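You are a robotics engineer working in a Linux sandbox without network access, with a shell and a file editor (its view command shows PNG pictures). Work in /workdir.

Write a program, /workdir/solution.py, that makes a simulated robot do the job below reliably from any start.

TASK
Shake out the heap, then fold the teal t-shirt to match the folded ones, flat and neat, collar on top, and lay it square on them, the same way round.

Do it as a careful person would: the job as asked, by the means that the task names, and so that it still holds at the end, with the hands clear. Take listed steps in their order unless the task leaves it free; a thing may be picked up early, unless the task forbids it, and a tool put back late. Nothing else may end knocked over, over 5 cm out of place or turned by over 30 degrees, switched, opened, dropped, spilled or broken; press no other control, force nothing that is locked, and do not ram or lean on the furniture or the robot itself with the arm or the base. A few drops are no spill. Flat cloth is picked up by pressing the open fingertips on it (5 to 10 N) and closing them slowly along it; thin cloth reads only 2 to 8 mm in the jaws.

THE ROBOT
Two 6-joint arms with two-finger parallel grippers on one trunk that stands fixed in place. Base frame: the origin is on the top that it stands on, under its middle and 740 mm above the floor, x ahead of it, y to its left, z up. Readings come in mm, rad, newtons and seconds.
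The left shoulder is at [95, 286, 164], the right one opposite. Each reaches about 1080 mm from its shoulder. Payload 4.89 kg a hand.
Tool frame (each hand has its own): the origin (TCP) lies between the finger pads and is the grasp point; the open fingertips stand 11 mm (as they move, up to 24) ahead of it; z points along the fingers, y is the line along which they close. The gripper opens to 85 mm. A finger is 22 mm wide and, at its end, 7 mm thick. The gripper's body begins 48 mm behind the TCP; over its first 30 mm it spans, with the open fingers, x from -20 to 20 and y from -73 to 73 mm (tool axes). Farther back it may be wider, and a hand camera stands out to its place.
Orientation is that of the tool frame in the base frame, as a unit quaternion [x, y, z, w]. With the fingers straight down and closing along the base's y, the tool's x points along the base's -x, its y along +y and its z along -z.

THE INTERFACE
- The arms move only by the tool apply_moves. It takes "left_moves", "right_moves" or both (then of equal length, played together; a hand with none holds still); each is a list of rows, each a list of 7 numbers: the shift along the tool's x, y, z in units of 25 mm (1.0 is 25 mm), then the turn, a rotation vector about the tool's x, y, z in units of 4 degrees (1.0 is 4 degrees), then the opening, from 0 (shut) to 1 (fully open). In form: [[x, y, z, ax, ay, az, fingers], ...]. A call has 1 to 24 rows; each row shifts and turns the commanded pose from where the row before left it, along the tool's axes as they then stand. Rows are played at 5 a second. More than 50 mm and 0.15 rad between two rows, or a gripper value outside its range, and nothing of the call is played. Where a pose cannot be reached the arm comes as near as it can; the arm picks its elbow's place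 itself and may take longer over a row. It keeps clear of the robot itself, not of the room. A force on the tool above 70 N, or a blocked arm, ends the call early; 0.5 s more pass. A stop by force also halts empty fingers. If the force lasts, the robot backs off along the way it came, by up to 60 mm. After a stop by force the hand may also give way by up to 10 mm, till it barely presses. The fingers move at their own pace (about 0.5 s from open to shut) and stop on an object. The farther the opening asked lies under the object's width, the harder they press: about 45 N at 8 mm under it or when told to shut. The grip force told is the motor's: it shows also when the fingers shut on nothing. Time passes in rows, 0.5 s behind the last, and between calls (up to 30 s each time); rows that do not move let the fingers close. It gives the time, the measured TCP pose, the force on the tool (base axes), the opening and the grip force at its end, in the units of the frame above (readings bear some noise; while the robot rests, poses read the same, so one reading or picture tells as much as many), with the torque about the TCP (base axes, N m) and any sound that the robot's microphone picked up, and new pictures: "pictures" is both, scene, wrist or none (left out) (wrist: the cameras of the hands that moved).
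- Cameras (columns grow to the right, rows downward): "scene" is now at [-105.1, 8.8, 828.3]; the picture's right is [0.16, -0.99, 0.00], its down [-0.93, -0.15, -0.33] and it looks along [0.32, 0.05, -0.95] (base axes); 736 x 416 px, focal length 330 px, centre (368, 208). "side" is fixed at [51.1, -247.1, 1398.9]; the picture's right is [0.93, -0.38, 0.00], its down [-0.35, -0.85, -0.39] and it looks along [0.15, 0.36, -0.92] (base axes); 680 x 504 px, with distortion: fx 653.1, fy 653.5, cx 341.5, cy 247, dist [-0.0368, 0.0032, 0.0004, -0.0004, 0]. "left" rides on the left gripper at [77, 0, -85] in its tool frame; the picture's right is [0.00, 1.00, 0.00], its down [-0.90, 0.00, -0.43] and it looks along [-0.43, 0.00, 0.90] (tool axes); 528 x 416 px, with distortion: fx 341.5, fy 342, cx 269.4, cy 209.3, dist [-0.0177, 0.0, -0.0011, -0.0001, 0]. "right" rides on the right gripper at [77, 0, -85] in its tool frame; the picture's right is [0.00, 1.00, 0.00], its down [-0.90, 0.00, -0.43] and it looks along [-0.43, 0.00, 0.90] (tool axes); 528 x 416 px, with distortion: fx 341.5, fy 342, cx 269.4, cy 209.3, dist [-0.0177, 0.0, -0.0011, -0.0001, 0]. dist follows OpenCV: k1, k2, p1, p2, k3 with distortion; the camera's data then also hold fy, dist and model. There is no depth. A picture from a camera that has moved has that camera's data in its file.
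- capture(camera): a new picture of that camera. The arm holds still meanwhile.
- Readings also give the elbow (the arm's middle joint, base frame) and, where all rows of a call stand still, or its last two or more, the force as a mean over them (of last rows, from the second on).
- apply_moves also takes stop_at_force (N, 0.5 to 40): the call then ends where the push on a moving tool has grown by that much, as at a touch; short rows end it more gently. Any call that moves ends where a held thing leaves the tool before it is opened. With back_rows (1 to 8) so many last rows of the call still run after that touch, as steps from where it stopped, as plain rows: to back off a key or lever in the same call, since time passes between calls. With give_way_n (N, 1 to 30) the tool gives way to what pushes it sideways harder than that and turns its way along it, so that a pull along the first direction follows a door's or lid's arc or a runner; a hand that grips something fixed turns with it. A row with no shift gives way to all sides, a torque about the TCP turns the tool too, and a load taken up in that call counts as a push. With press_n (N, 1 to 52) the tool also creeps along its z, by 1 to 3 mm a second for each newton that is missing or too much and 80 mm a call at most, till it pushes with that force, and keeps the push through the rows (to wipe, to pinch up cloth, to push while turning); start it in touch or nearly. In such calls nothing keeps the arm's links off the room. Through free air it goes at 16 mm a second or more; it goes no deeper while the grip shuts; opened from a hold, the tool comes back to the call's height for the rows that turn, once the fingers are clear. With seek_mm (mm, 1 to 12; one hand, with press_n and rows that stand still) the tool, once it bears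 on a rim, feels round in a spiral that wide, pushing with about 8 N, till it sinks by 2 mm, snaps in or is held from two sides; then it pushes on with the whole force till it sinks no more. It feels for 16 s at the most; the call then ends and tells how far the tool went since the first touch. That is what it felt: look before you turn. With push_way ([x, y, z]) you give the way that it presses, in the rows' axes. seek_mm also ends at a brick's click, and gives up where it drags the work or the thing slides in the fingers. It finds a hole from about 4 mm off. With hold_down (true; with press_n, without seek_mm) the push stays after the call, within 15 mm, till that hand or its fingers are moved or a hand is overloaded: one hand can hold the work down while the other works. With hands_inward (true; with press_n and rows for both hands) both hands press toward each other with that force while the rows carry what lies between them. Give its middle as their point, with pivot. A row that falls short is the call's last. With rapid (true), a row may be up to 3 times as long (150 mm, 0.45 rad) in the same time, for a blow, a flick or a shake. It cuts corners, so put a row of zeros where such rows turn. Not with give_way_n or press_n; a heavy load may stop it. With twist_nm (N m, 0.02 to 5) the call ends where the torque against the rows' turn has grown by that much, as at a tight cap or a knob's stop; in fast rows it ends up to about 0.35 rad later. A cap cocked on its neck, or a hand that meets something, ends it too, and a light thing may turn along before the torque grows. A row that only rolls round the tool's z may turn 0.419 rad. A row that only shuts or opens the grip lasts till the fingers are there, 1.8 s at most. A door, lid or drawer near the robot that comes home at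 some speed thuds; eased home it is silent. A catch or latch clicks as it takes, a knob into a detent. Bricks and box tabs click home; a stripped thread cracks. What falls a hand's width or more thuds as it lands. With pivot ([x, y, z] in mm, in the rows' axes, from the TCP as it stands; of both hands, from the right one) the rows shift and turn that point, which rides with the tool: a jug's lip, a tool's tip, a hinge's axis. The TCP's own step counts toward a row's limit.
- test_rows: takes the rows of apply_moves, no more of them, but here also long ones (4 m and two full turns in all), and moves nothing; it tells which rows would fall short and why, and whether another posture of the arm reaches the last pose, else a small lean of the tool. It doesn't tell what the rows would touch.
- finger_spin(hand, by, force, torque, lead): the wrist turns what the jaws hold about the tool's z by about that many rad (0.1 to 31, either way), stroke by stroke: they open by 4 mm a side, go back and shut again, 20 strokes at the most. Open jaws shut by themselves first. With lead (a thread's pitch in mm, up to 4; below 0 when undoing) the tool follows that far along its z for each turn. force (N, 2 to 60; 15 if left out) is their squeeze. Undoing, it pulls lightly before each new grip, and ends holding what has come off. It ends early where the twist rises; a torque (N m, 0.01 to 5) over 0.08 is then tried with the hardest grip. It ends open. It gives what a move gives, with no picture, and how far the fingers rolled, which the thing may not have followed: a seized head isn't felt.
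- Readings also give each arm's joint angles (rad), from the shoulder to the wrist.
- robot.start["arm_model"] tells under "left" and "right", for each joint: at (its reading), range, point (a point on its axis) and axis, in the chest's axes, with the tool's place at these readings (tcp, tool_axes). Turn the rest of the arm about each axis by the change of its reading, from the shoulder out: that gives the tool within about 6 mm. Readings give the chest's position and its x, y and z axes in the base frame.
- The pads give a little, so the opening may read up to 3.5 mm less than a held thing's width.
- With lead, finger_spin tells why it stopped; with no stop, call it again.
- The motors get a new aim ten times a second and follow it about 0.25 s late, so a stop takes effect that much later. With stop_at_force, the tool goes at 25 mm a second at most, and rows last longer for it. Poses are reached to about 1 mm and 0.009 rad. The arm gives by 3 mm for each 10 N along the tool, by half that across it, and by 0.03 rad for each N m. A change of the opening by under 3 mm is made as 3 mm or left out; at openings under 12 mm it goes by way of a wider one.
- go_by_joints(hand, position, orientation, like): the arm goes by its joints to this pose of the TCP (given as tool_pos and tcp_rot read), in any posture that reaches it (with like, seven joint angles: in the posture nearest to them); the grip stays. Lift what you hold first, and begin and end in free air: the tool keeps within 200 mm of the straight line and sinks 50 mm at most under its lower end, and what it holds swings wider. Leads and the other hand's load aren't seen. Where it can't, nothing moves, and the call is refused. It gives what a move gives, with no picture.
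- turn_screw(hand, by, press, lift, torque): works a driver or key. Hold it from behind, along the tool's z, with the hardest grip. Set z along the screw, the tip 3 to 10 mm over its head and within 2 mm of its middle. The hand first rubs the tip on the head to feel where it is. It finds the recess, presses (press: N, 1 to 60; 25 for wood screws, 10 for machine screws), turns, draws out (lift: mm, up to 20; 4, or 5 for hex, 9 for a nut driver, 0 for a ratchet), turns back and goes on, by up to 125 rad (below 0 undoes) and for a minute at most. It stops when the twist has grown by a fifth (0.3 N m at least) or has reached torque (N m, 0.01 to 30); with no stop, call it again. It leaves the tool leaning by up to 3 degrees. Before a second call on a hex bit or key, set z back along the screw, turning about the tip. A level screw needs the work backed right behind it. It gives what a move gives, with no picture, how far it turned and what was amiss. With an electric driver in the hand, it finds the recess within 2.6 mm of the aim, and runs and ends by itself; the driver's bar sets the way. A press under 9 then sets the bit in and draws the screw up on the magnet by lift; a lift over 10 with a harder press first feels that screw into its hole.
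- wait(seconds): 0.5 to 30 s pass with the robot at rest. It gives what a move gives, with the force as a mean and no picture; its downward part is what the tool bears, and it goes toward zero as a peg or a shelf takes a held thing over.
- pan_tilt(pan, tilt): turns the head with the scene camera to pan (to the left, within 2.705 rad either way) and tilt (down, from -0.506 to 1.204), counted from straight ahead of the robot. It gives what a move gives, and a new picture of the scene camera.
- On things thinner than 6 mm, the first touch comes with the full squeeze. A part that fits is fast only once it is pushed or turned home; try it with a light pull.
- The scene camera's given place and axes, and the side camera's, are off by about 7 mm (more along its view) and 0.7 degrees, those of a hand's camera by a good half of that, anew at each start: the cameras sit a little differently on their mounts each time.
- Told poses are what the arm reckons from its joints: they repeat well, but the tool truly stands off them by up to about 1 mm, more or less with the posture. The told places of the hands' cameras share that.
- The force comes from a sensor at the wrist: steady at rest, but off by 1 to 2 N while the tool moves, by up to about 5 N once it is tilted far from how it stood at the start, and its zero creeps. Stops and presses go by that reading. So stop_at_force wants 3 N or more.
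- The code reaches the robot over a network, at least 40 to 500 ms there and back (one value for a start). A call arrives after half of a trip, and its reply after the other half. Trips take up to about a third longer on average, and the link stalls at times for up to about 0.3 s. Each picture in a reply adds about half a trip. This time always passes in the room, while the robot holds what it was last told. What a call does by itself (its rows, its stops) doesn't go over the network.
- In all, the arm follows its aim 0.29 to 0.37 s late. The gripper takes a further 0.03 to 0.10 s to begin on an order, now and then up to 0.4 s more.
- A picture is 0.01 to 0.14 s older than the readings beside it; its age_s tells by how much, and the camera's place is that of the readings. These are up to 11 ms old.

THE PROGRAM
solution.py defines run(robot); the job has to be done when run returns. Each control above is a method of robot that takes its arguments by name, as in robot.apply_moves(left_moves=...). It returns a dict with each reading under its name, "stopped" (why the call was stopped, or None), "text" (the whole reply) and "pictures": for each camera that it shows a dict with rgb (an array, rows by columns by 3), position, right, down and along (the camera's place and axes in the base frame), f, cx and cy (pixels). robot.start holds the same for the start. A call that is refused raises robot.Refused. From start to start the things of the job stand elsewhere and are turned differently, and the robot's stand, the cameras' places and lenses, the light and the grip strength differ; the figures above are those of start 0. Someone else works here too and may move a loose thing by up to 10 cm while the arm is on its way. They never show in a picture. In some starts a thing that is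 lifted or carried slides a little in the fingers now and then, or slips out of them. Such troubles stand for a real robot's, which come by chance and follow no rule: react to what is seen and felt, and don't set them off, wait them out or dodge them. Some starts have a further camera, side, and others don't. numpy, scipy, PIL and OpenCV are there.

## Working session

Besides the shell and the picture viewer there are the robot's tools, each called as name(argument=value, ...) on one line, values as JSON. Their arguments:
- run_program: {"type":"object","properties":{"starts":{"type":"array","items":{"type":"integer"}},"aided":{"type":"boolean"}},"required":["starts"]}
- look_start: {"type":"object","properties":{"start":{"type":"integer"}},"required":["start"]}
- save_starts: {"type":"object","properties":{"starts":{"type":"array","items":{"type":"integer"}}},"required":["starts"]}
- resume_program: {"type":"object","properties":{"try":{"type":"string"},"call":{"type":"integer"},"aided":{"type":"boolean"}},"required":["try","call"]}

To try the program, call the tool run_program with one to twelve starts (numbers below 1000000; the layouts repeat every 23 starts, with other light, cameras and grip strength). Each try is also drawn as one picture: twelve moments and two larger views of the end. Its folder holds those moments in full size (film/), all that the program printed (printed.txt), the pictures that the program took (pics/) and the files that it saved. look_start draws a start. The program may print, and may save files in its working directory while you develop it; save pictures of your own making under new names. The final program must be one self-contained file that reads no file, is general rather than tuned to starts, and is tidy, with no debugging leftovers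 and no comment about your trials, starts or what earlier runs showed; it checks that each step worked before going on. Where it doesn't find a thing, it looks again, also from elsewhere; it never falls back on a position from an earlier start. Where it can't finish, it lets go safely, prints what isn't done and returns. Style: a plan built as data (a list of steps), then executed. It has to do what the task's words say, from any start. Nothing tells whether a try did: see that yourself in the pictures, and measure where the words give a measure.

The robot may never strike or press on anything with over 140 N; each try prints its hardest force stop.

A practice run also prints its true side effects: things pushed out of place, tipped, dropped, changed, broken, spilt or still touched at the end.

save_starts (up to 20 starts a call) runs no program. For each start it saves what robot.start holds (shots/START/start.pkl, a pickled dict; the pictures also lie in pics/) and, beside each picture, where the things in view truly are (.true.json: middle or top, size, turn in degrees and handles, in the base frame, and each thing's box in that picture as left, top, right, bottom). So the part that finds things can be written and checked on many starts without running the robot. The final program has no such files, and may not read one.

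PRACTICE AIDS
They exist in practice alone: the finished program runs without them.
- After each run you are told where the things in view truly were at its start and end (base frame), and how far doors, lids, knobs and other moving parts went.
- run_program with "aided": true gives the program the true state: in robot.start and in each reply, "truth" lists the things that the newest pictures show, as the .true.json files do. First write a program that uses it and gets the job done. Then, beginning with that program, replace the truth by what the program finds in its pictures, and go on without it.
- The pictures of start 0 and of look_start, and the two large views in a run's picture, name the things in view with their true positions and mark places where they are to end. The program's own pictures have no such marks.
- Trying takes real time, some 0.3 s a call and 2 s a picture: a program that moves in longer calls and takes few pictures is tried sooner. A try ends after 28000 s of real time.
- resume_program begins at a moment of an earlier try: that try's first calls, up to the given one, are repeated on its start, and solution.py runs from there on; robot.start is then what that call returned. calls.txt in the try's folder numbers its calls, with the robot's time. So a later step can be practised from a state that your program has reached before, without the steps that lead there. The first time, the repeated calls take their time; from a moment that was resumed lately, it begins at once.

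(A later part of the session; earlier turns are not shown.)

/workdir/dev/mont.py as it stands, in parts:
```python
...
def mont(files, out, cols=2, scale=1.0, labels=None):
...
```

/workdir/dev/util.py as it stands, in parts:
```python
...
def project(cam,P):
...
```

View /workdir/dev/a.png

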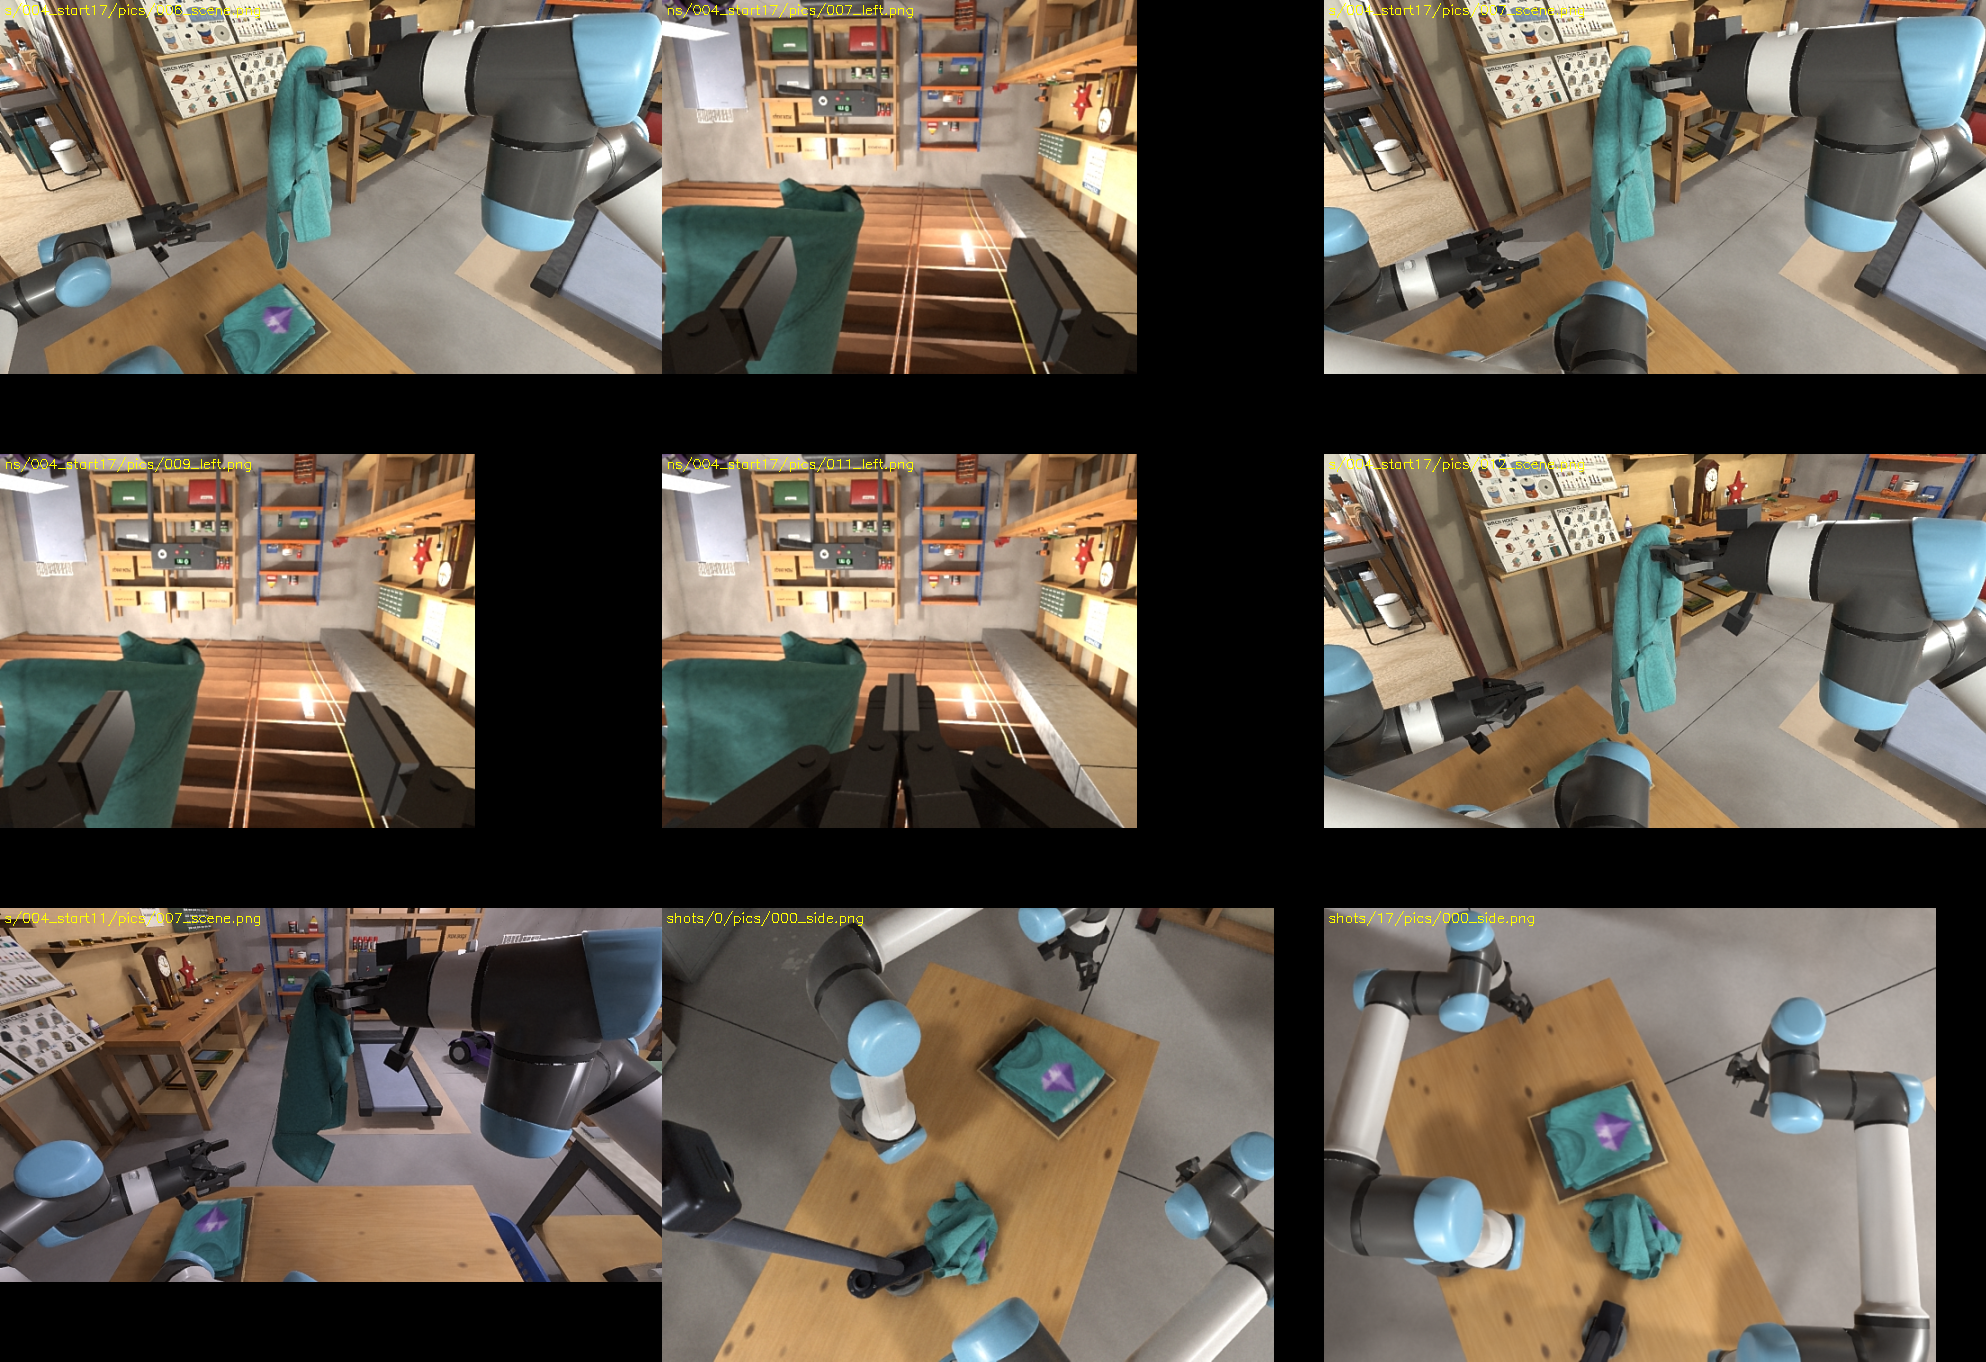

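```bash
cd /workdir/dev; cat > caps.py <<'E'
from util import *; from kin import *
def capsules(hand,q):
    p,R,k=fk(hand,q); inw=(k['sh']-k['base'])/138; tz=R[:,2]; a5=(k['w3']-k['w2'])/100
    return [(k['base']*[1,1,0],k['base']+[0,0,20],68),(k['base'],k['sh']+15*inw,62),(k['sh'],k['el_in'],50),(k['el_in']+15*inw,k['el'],62),(k['el'],k['w1'],44),
      (k['w1']-10*inw,k['w2'],45),(k['w2']-15*a5,k['w3'],45),(k['w3']-15*tz,p-100*tz,45),(p+R@[0,-45,-55],p+R@[0,45,-55],26),(p+R@[30,0,-120],p+R@[80,0,-88],20),(p-50*tz,p+8*tz,14)]
BODY=[(np.array([0,0,0.]),np.array([0,0,160.]),42),(np.array([35,0,175.]),np.array([-70,0,175.]),36),(np.array([-50,0,180.]),np.array([-120,0,780.]),25),(np.array([-130,-45,830.]),np.array([-130,45,830.]),70)]
def draw(cam,caps,S=1.4):
    im=cv2.resize(cam['rgb'][...,::-1],None,fx=S,fy=S); M=np.zeros(im.shape[:2],np.uint8)
    for a,b,r in caps:
        m=np.zeros(im.shape[:2],np.uint8)
        for t in np.linspace(0,1,25):
            P=a+(b-a)*t; z=(P-cam['position'])@cam['along']
            if z<60: continue
            u=project(cam,P)*S
            if np.abs(u).max()<5000: cv2.circle(m,(int(u[0]),int(u[1])),int(r*cam['f']/z*S),255,-1)
        cv2.drawContours(im,cv2.findContours(m,cv2.RETR_LIST,cv2.CHAIN_APPROX_NONE)[0],-1,(0,0,255),1)
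    return im
if __name__=='__main__':
    from mont import mont
    ims=[]
    for i in (0,24,1,10):
        d=pickle.load(open(f'/workdir/shots/{i}/start.pkl','rb'))
        c=BODY+sum([capsules(h,np.delete(d[h+'_joint angles'],2)) for h in SIDE],[])
        ims.append(draw(d['pictures']['side'],c))
    mont(ims,'a.png',2)
E
python3 caps.py
```

```text
(no output)
```

View /workdir/dev/a.png

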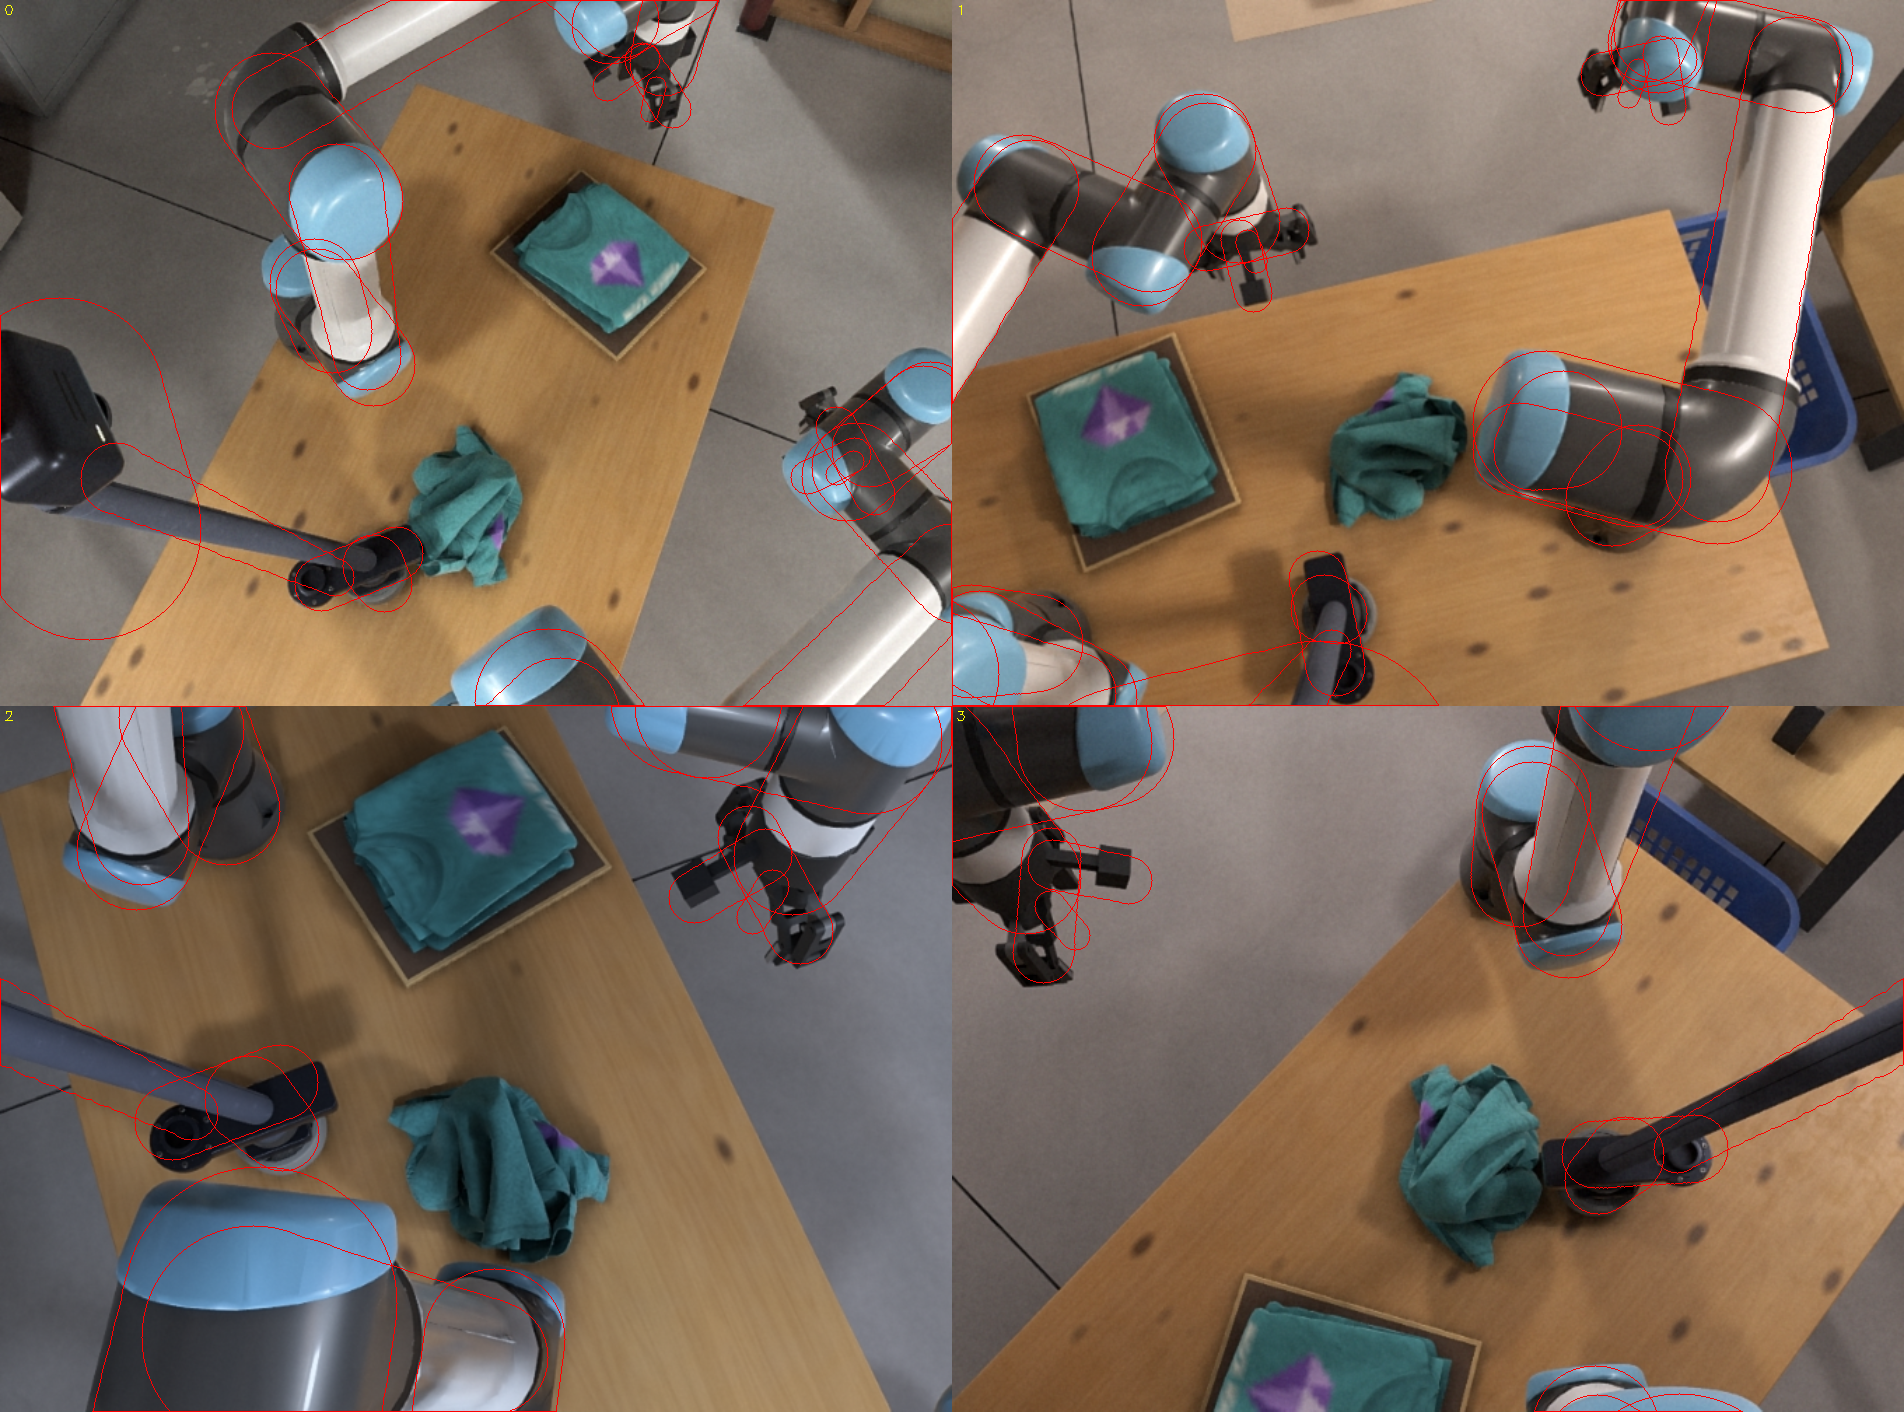

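```bash
mkdir -p /workdir/src; cd /workdir; cat > src/a_kin.py <<'E'
import itertools

import cv2
import numpy as np
from scipy import ndimage, optimize
from scipy.spatial.transform import Rotation

# ---------------------------------------------------------------- geometry

HANDS = ("left", "right")
OTHER = {"left": "right", "right": "left"}
SIDE = {"left": 1.0, "right": -1.0}
UP = np.array([0.0, 0.0, 1.0])


def unit(v):
    v = np.asarray(v, float)
    return v / np.maximum(np.linalg.norm(v, axis=-1, keepdims=True), 1e-9)


def norm(v):
    return np.linalg.norm(v, axis=-1)


def heading(angle):
    return np.array([np.cos(angle), np.sin(angle)])


def bearing(v):
    return float(np.arctan2(v[1], v[0]))


def perp(v):
    return np.array([-v[1], v[0]])


def wrap(angle):
    return (angle + np.pi) % (2 * np.pi) - np.pi


def at(xy, z):
    return np.array([xy[0], xy[1], z], float)


def spin(vector):
    return Rotation.from_rotvec(vector).as_matrix()


def fingers_down(yaw, lean=0.0, toward=0.0):
    """Tool axes with the camera on the side opposite to yaw, the fingers leaning toward a bearing."""
    upright = spin(UP * yaw) @ np.diag([-1.0, 1.0, -1.0])
    return spin(lean * np.array([np.sin(toward), -np.cos(toward), 0.0])) @ upright


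# ---------------------------------------------------------------- the arms' model

UPPER_ARM, FOREARM, WRIST_OFFSET, WRIST_LINK, TOOL_LENGTH = 425.0, 392.0, 134.0, 100.0, 242.0
SHOULDER = {hand: np.array([60.0, 420.0 * SIDE[hand], 164.0]) for hand in HANDS}
JOINT_LOW = np.array([-2.967, -1.658, 0.035, -1.152, -2.967, -3.054])
JOINT_HIGH = np.array([2.967, 1.955, 2.862, 4.765, 2.967, 3.054])
LINK_RADII = np.array([68, 62, 52, 62, 45, 46, 46, 46, 27, 20, 12], float)
MAST = (np.array([[0, 0, 0], [40, 0, 165], [0, 0, 170], [-130, -30, 830]], float),
        np.array([[0, 0, 160], [-70, 0, 165], [-120, 0, 780], [-130, 30, 830]], float),
        np.array([42, 36, 24, 65], float))


def arm_plane(hand, yaw):
    zero = np.zeros_like(yaw)
    ahead = np.stack([np.cos(yaw), np.sin(yaw), zero], -1)
    return ahead, SIDE[hand] * np.stack([np.sin(yaw), -np.cos(yaw), zero], -1)


def forward(hand, q):
    """Tool places, tool axes and link capsules for rows of six joint angles."""
    q = np.atleast_2d(q)
    ahead, inward = arm_plane(hand, -SIDE[hand] * q[:, 0])

    def tilted(angle):
        return np.sin(angle)[:, None] * ahead + np.cos(angle)[:, None] * UP

    base = SHOULDER[hand] + 0 * ahead
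    elbow = base + UPPER_ARM * tilted(q[:, 1])
    wrist1 = elbow + FOREARM * tilted(q[:, 1] + q[:, 2])
    pitch = q[:, 1] + q[:, 2] - q[:, 3]
    link = tilted(pitch + np.pi / 2)
    wrist2 = wrist1 + WRIST_OFFSET * inward
    wrist3 = wrist2 + WRIST_LINK * link
    z = -np.sin(q[:, 4:5]) * tilted(pitch) + np.cos(q[:, 4:5]) * inward
    roll = -SIDE[hand] * q[:, 5:6]
    x = -np.cos(roll) * link - np.sin(roll) * np.cross(z, link)
    y = np.cross(z, x)
    tcp = wrist3 + TOOL_LENGTH * z
    ends = [(base * [1, 1, 0], base + 30 * UP), (base, base + 150 * inward),
            (base + 138 * inward, elbow + 138 * inward), (elbow + 153 * inward, elbow + 7 * inward),
            (elbow + 7 * inward, wrist1 + 7 * inward), (wrist1 - 10 * inward, wrist2),
            (wrist2 - 15 * link, wrist3), (wrist3 - 15 * z, tcp - 115 * z),
            (tcp - 45 * y - 58 * z, tcp + 45 * y - 58 * z), (tcp + 30 * x - 120 * z, tcp + 78 * x - 90 * z),
            (tcp - 50 * z, tcp + 8 * z)]
    links = (np.stack([a for a, _ in ends], 1), np.stack([b for _, b in ends], 1), LINK_RADII)
    return tcp, np.stack([x, y, z], -1), links


def inverse(hand, places, axes):
    """Joint angles (elbow up, wrist unflipped) for tool poses; NaN where out of reach."""
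    places, axes = np.reshape(places, (-1, 3)), np.reshape(axes, (-1, 3, 3))
    side, z = SIDE[hand], axes[:, :, 2]
    w = places - TOOL_LENGTH * z - SHOULDER[hand]
    with np.errstate(invalid="ignore"):
        yaw = np.arctan2(w[:, 1], w[:, 0]) + side * np.arcsin(WRIST_OFFSET / norm(w[:, :2]))
        ahead, inward = arm_plane(hand, yaw)
        swing = np.arccos(np.clip((z * inward).sum(1), -1, 1))
        pitch = np.arctan2(-(z * ahead).sum(1), -z[:, 2])
        link = np.cos(pitch)[:, None] * ahead - np.sin(pitch)[:, None] * UP
        out = (w * ahead).sum(1) - WRIST_LINK * np.cos(pitch)
        high = w[:, 2] + WRIST_LINK * np.sin(pitch)
        elbow = np.arccos((out ** 2 + high ** 2 - UPPER_ARM ** 2 - FOREARM ** 2) / (2 * UPPER_ARM * FOREARM))
        lift = np.arctan2(out, high) - np.arctan2(FOREARM * np.sin(elbow), UPPER_ARM + FOREARM * np.cos(elbow))
        x = axes[:, :, 0]
        roll = np.arctan2(-(x * np.cross(z, link)).sum(1), -(x * link).sum(1))
    return np.stack([-side * yaw, lift, elbow, lift + elbow - pitch, swing, -side * roll], 1)


def part(links, index):
    return links[0][..., index, :], links[1][..., index, :], links[2][index]


def gap(first, second):
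    """Least distance between two sets of capsules, for each row of poses."""
    p, d1 = first[0][..., :, None, :], (first[1] - first[0])[..., :, None, :]
    q, d2 = second[0][..., None, :, :], (second[1] - second[0])[..., None, :, :]
    r = p - q

    def dot(u, v):
        return np.einsum("...i,...i->...", u, v)

    a, e, b, c, f = dot(d1, d1) + 1e-6, dot(d2, d2) + 1e-6, dot(d1, d2), dot(d1, r), dot(d2, r)
    s = np.clip((b * f - c * e) / np.maximum(a * e - b * b, 1e-6), 0, 1)
    t = np.clip((b * s + f) / e, 0, 1)
    s = np.clip((b * t - c) / a, 0, 1)
    apart = norm(r + s[..., None] * d1 - t[..., None] * d2) - first[2][:, None] - second[2][None, :]
    return apart.min((-1, -2))


def own_room(hand, q):
    """Room (mm) that an arm has to the mast, itself, the table and its joints' ends; below 0 it has none."""
    q = np.atleast_2d(q)
    valid = np.isfinite(q).all(1)
    q = np.where(valid[:, None], q, 0.0)
    links = forward(hand, q)[2]
    lowest = np.minimum(links[0][:, 3:10, 2], links[1][:, 3:10, 2]) - LINK_RADII[3:10]
    joints = np.minimum(q - JOINT_LOW, JOINT_HIGH - q).min(1)
    room = np.min([gap(part(links, slice(2, 11)), MAST),
                   gap(part(links, slice(5, 11)), part(links, slice(0, 3))),
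                   gap(part(links, slice(8, 11)), part(links, slice(4, 5))),
                   lowest[:, :4].min(1) - 50, lowest[:, 4:].min(1) + 25,
                   400 * (joints - 0.04), 300 * (q[:, 2] - 0.25), 200 * (np.sin(q[:, 4]) - 0.25)], 0)
    return np.where(valid, room, -1e3)


def room_between(left_q, right_q):
    left, right = (forward(hand, np.nan_to_num(q))[2] for hand, q in zip(HANDS, (left_q, right_q)))
    return gap(left, right)
E
cat > src/b_move.py <<'E'


# ---------------------------------------------------------------- moving

ROW_MM, ROW_RAD, ROWS_A_CALL = 48.0, 0.145, 24
LEAST_ROOM = 8.0


class Trouble(Exception):
    """A step did not work out; the plan goes on from what is seen then."""


def blend(start, end, shares):
    """Poses on the straight way between two poses."""
    turn = Rotation.from_matrix(start[1].T @ end[1]).as_rotvec()
    shares = np.asarray(shares, float)[:, None]
    return start[0] + shares * (end[0] - start[0]), start[1] @ spin(shares * turn)


def steps_of(track):
    places, axes = track
    turns = Rotation.from_matrix(np.swapaxes(axes[:-1], 1, 2) @ axes[1:]).as_rotvec()
    return np.einsum("nji,nj->ni", axes[:-1], np.diff(places, axis=0)), turns


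def through(poses, samples=12):
    """A finely sampled track through poses, straight from each to the next."""
    shares = np.arange(1, samples + 1) / samples
    legs = [blend(a, b, shares) for a, b in zip(poses, poses[1:])]
    return (np.concatenate([[poses[0][0]]] + [leg[0] for leg in legs]),
            np.concatenate([[poses[0][1]]] + [leg[1] for leg in legs]))


def paced(tracks, row_mm, row_rad):
    """The tracks cut into rows that take each hand no faster than asked."""
    effort = 1e-6
    for track in tracks.values():
        shifts, turns = steps_of(track)
        effort = np.maximum(effort, np.maximum(norm(shifts) / row_mm, norm(turns) / row_rad))
    time = np.concatenate([[0], np.cumsum(effort)])
    marks = np.interp(np.linspace(0, time[-1], int(np.ceil(time[-1])) + 1), time, np.arange(len(time)))
    index = np.minimum(marks.astype(int), len(time) - 2)
    share = (marks - index)[:, None]
    result = {}
    for hand, (places, axes) in tracks.items():
        turns = steps_of((places, axes))[1][index]
        result[hand] = (places[index] + share * (places[index + 1] - places[index]), axes[index] @ spin(share * turns))
    return result


class Arms:
    """Both arms: readings, checked moves and pictures."""

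    def __init__(self, robot):
        self.robot, self.now = robot, robot.start
        self.opening = {hand: 0.0 if self.width(hand) < 20 else min(1.0, self.width(hand) / 85) for hand in HANDS}
        self.dice = np.random.default_rng(0)

    def place(self, hand):
        return np.array(self.now[hand + "_tool_pos"], float)

    def axes(self, hand):
        return Rotation.from_quat(self.now[hand + "_tcp_rot"]).as_matrix()

    def pose(self, hand):
        return self.place(hand), self.axes(hand)

    def joints(self, hand):
        return np.delete(np.array(self.now[hand + "_joint angles"], float), 2)

    def width(self, hand):
        return self.now[hand + "_width"]

    def force(self, hand):
        return np.array(self.now[hand + "_ft_force"], float)

    def call(self, control, **arguments):
        self.now = getattr(self.robot, control)(**arguments)
        return self.now

    def picture(self, camera):
        return self.call("capture", camera=camera)["pictures"][camera]

    def room(self, joint_tracks):
        """Least room along joint tracks; an arm without one stands still."""
        q = {hand: np.atleast_2d(joint_tracks.get(hand, self.joints(hand))) for hand in HANDS}
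        room = room_between(q["left"], q["right"])
        for hand, track in joint_tracks.items():
            room = np.minimum(room, own_room(hand, track))
            if len(q[hand]) > 1 and not np.abs(np.diff(q[hand], axis=0)).max() < 2.0:
                return -1e3
        if len(room) > 2 and room[0] > -100:
            room = room + max(0.0, 2 * LEAST_ROOM - room[0]) * np.linspace(1, 0, len(room))
        return float(room.min())

    def track_room(self, tracks):
        return self.room({hand: inverse(hand, *track) for hand, track in tracks.items()})

    def play(self, tracks, opening=None, speed=240.0, rest=0, **options):
        """Plays tracks that begin at the hands' present poses, at a speed in mm a second."""
        pace = speed / 5
        rows = {}
        for hand, track in paced(tracks, pace, ROW_RAD * max(1.0, pace / ROW_MM)).items():
            shifts, turns = steps_of(track)
            self.opening[hand] = (opening or {}).get(hand, self.opening[hand])
            steps = np.vstack([np.hstack([shifts / 25, np.degrees(turns) / 4]), np.zeros((rest, 6))])
            rows[hand] = np.hstack([steps, np.full((len(steps), 1), self.opening[hand])])
        if pace > ROW_MM:
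            options["rapid"] = True
        return self.send(rows, **options)

    def send(self, rows, **options):
        count = len(next(iter(rows.values())))
        for chunk in np.array_split(np.arange(count), -(-count // ROWS_A_CALL)):
            self.call("apply_moves", **{hand + "_moves": np.asarray(rows[hand], float)[chunk].tolist() for hand in rows},
                      **options)
            if self.now["stopped"]:
                break
        for hand in rows:
            self.opening[hand] = float(rows[hand][-1][6])
        return self.now["stopped"]

    def lines(self, ways):
        return {hand: through([self.pose(hand)] + list(poses)) for hand, poses in ways.items()}

    def go(self, ways, **options):
        """Takes each hand straight through its list of poses."""
        tracks = self.lines(ways)
        if self.track_room(tracks) < 0:
            raise Trouble("no room for the arms on this way")
        return self.play(tracks, **options)

    def shift(self, offsets, **options):
        return self.go({hand: [(self.place(hand) + offset, self.axes(hand))] for hand, offset in offsets.items()},
                       **options)

    def grip(self, openings, rows=1, **options):
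        return self.send({hand: [[0] * 6 + [opening]] * rows for hand, opening in openings.items()}, **options)

    def free_way(self, goals, floor, keep_off=None):
        """Joint tracks to the goal poses, with the tools above a floor and clear of the capsules keep_off."""
        ends = {hand: (self.joints(hand), inverse(hand, *goal)[0]) for hand, goal in goals.items()}
        if not all(np.isfinite(end).all() for _, end in ends.values()):
            raise Trouble("a pose is out of reach")
        share = np.linspace(0, 1, 25)[:, None]
        best = (-1e9, None)
        for attempt in range(160):
            tracks, room = {}, 1e3
            for hand, (start, end) in ends.items():
                reach = min(attempt, 60) / 60 * np.array([0.7, 0.5, 0.6, 0.6, 0.5, 0.0])
                timing = share ** np.exp(self.dice.normal() * min(attempt, 20) / 40)
                tracks[hand] = start + timing * (end - start) + np.sin(np.pi * share) * self.dice.normal(size=6) * reach
                places, _, links = forward(hand, tracks[hand])
                limit = np.minimum(floor, np.minimum(places[0, 2] + norm(places[:, :2] - places[0, :2]),
                                                     places[-1, 2] + norm(places[:, :2] - places[-1, :2])))
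                room = min(room, (places[:, 2] - limit).min() + 32)
                if keep_off is not None:
                    off = gap(part(links, slice(3, 11)), keep_off)
                    room = min(room, off.min() + max(0.0, 25 - min(off[0], off[-1])))
            if room > best[0]:
                room = min(room, self.room(tracks))
            if room > best[0]:
                best = (room, tracks)
            if best[0] > 20 - attempt / 5 and best[0] > 0:
                return best[1]
        raise Trouble("no free way for the arms")

    def travel(self, goals, floor=120.0, keep_off=None, speed=500.0, **options):
        """Takes the hands to poses by a free way in joint space."""
        tracks = {}
        for hand, q in self.free_way(goals, floor, keep_off).items():
            places, axes, _ = forward(hand, q)
            places[0], axes[0] = self.pose(hand)
            tracks[hand] = (places, axes)
        if self.play(tracks, speed=speed, **options):
            raise Trouble("an arm was stopped on its way")
E
cat > dev/dbg.py <<'E'

import time as _time, pickle as _pickle
_T0 = _time.time(); _LOG = open("log.txt", "w"); _N = [0]
def log(*a):
    print(*[np.round(x, 1).tolist() if isinstance(x, np.ndarray) else round(x, 2) if isinstance(x, float) else x for x in a], file=_LOG, flush=True)
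_call = Arms.call
def _logged(self, control, **arguments):
    import sys
    r = _call(self, control, **arguments); _N[0] += 1
    f = sys._getframe(1); names = []
    while f and len(names) < 6:
        if f.f_code.co_name not in ("send", "play", "run", "<module>", "picture", "<dictcomp>", "<listcomp>"): names.append(f.f_code.co_name)
        if f.f_code.co_name == "run": break
        f = f.f_back
    s = f"#{_N[0]} t={r['clock']:.1f} real={_time.time()-_T0:.0f} cpu={_time.process_time():.1f} {control} {arguments.get('camera','')} {'<'.join(names[:3])}"
    if control != "capture":
        for h in HANDS:
            if h + "_moves" in arguments or control == "wait":
                s += f" | {h[0]} {np.round(r[h+'_tool_pos']).astype(int).tolist()} F{r[h+'_ft_force']} w{r[h+'_width']}"
    if r["stopped"]: s += " STOP " + r["stopped"][:90]
    log(s)
    for c, p in (r.get("pictures") or {}).items():
        _pickle.dump(dict(p, state={k: v for k, v in r.items() if k not in ("pictures", "text")}), open(f"p{_N[0]:03d}_{c}.pkl", "wb"))
    t = truth(r)
    if t and r.get("pictures"): log("     truth", t["own_corners"], "neck", t["neck"], "open", t["lies_open"], "top", t["top_z"])
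    return r
Arms.call = _logged
def truth(r, name="teal t-shirt"):
    T = r.get("truth") or []
    for t in (T if isinstance(T, list) else T["things"]):
        if t["name"] == name: return t
E
cat > dev/t1.py <<'E'
import sys; sys.path.insert(0,'/workdir/src')
from a_kin import *
import pickle,time
np.set_printoptions(precision=2,suppress=True,linewidth=200)
d=pickle.load(open('/workdir/shots/0/start.pkl','rb'))
for h in HANDS:
    q=np.delete(d[h+'_joint angles'],2); p,R,l=forward(h,q); print(p-d[h+'_tool_pos'],inverse(h,p,R)-q, own_room(h,q))
print(own_room('left',[-1.049, -0.965, 2.073, 0.007, 0.9, -2.69]),own_room('left',[-1.494, -0.771, 1.079, -1.021, 0.81, -2.]))
# reach map for top-down, right arm
print('top-down room, right arm; rows x, cols y')
ys=np.arange(500,-601,-100)
print('     ',ys)
for x in range(800,-1,-100):
    print(x,np.array([own_room('right',inverse('right',at((x,y),20),fingers_down(0.8)))[0] for y in ys]).round().astype(int))
print('horizontal side grasp, right arm at z=200,300: best azimuth & room')
for z in (150,250,400,800):
  for x,y in ((200,0),(300,0),(300,-100),(300,100),(400,0),(400,-150),(400,150)):
    out=[]
    for lean in (50,70,90):
        az=np.arange(-20,160,15)
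        r=[own_room('right',inverse('right',at((x,y),z),fingers_down(np.radians(a),np.radians(lean),np.radians(a))))[0] for a in az]
        ok=az[np.array(r)>20]; out.append((lean,(int(ok.min()),int(ok.max())) if len(ok) else None))
    print(z,x,y,out)
t=time.time(); Q=np.tile(q,(25,1))
for i in range(20): own_room('left',Q); room_between(Q,Q)
print((time.time()-t)/20)
E
python3 dev/t1.py
```

```text
[[ 0.35 -0.14 -0.22]] [[-0. -0.  0.  0.  0. -0.]] [118.88]
[[0.55 0.02 0.25]] [[-0.  0.  0.  0.  0.  0.]] [130.22]
[-18.54] [36.4]
top-down room, right arm; rows x, cols y
      [ 500  400  300  200  100    0 -100 -200 -300 -400 -500 -600]
800 [-1000 -1000 -1000 -1000    46    76    76    76    76    76    76    76]
700 [-1000 -1000 -1000    76    76    76    76    76    76    76    76    76]
600 [-1000 -1000    61    76    76    76    76    76    76    76    76    76]
500 [-1000 -1000    76    76    76    76    76    76    76    76    76    76]
400 [-1000    74    76    76    76    76    76    76    76    76    76    76]
300 [-1000    34    62    76    76    76    76    76    31     6    17    62]
200 [-1000    -4    38    76    60    76    76    24   -41   -92   -45    -6]
100 [  -70   -29    29    53     1   -22    27   -10 -1000 -1000 -1000   -41]
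0 [-1000   -25    36    16   -67   -88     7    -6  -124 -1000 -1000   -38]
horizontal side grasp, right arm at z=200,300: best azimuth & room
150 200 0 [(50, (40, 145)), (70, (40, 145)), (90, None)]
150 300 0 [(50, (-20, 145)), (70, (25, 145)), (90, None)]
150 300 -100 [(50, (-20, 145)), (70, (-5, 145)), (90, None)]
150 300 100 [(50, (-20, 145)), (70, (-20, 145)), (90, None)]
150 400 0 [(50, (-20, 145)), (70, (-5, 145)), (90, None)]
150 400 -150 [(50, (-20, 145)), (70, (-20, 145)), (90, None)]
150 400 150 [(50, (-20, 145)), (70, (-5, 145)), (90, None)]
250 200 0 [(50, (25, 145)), (70, (25, 145)), (90, (40, 40))]
250 300 0 [(50, (-20, 145)), (70, (10, 145)), (90, (25, 40))]
250 300 -100 [(50, (-20, 145)), (70, (-5, 145)), (90, (10, 10))]
250 300 100 [(50, (-20, 145)), (70, (-20, 145)), (90, (55, 85))]
250 400 0 [(50, (-20, 145)), (70, (-20, 145)), (90, (10, 70))]
250 400 -150 [(50, (-20, 145)), (70, (-20, 145)), (90, (-5, 10))]
250 400 150 [(50, (-20, 145)), (70, (-5, 145)), (90, (10, 85))]
400 200 0 [(50, (25, 145)), (70, (25, 145)), (90, (25, 85))]
400 300 0 [(50, (-20, 145)), (70, (-5, 145)), (90, (25, 70))]
400 300 -100 [(50, (-20, 145)), (70, (-5, 145)), (90, (10, 55))]
400 300 100 [(50, (-20, 145)), (70, (-20, 145)), (90, (25, 85))]
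400 400 0 [(50, (-20, 145)), (70, (-20, 145)), (90, (10, 70))]
400 400 -150 [(50, (-20, 145)), (70, (-20, 145)), (90, (-5, 40))]
400 400 150 [(50, (-20, 145)), (70, (-5, 145)), (90, (10, 85))]
800 200 0 [(50, (10, 100)), (70, (25, 115)), (90, (40, 85))]
800 300 0 [(50, (10, 85)), (70, (-5, 85)), (90, (25, 70))]
800 300 -100 [(50, (-5, 85)), (70, (-5, 100)), (90, (10, 55))]
800 300 100 [(50, (25, 85)), (70, (-5, 100)), (90, (25, 85))]
800 400 0 [(50, (10, 85)), (70, (-20, 85)), (90, (10, 70))]
800 400 -150 [(50, (-20, 70)), (70, (-20, 85)), (90, (-5, 40))]
800 400 150 [(50, None), (70, (10, 100)), (90, (10, 85))]
0.0013712286949157716
```

```bash
cd /workdir; cat > dev/e3.py <<'E'
D = np.radians
def tipz(w): return 24 - 13 * (w / 85) ** 2.2
def pinch(A, hand, xy, yaw, w=45, press=7, close=4):
    R = fingers_down(yaw)
    A.travel({hand: (at(xy, 90), R)}, opening={hand: w / 85})
    A.picture(hand)
    A.go({hand: [(at(xy, tipz(w) + 8), R)]})
    A.send({hand: [[0] * 6 + [w / 85]] * 3 + [[0] * 6 + [w / 85 * (1 - k / close)] for k in range(1, close + 1)] + [[0] * 7]}, press_n=press)
    A.picture(hand)
def inward(h, a): return -SIDE[h] * D(a)
def hangR(h, lean=50): return fingers_down(inward(h, 50), D(lean), inward(h, 50))
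def run(robot):
    A = Arms(robot); c = np.array(truth(robot.start)["centre"][:2]); C = np.array([340., -80.])
    A.travel({"right": (at(c, 120), fingers_down(0.8)), "left": (at((520, 330), 300), fingers_down(-0.5))}, opening={"right": 0.45})
    A.shift({"right": -60 * UP}); A.grip({"right": 0})
    hold = "right"
    for k in range(2):
        free = OTHER[hold]; d = np.array([0.3, 0.95 * SIDE[hold]]); T = C - 60 * d
        A.go({hold: [(at(T, 450), hangR(hold, 25)), (at(T, 760), hangR(hold))]}, speed=350)
        A.call("pan_tilt", pan=0, tilt=0.65)
        low = min(p[2] for p in truth(A.now)["own_corners"]); length = 760 - low
        log("length", length)
        A.go({hold: [(at(T, length - 10), hangR(hold, 35)), (at(T + 240 * d, length - 250), hangR(hold, 20))]})
        A.call("pan_tilt", pan=0, tilt=1.05)
        P = np.array(truth(A.now)["own_corners"]); P = P[P[:, 2] < 40]
        tip = P[np.argmin(P[:, :2] @ d)][:2]
        pinch(A, free, tip + 18 * d, bearing(d))
        if k == 0:
            A.go({free: [(at(T, 250), hangR(free, 10))]})
            A.picture("scene")
            A.grip({hold: 1})
            A.travel({hold: (at(C + [150, 380 * SIDE[hold]], 330), fingers_down(inward(hold, 30)))})
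            hold = free
    half = length / 2 - 40
    A.go({h: [(at(C + [40, half * SIDE[h]], 480), hangR(h, 30))] for h in HANDS})
    A.call("pan_tilt", pan=0, tilt=0.75)
    A.shift({h: [0, 50 * SIDE[h], 0] for h in HANDS}, stop_at_force=5, speed=50)
    A.picture("scene")
    log("span", norm(A.place("left") - A.place("right")))
E
cat > dev/mk.sh <<'E'
#!/bin/bash
cd /workdir; cat src/[a-y]_*.py dev/dbg.py "$@" > solution.py; python3 -m py_compile solution.py && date
E
chmod +x dev/mk.sh; dev/mk.sh dev/e3.py
```

```text
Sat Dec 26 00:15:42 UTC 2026
```

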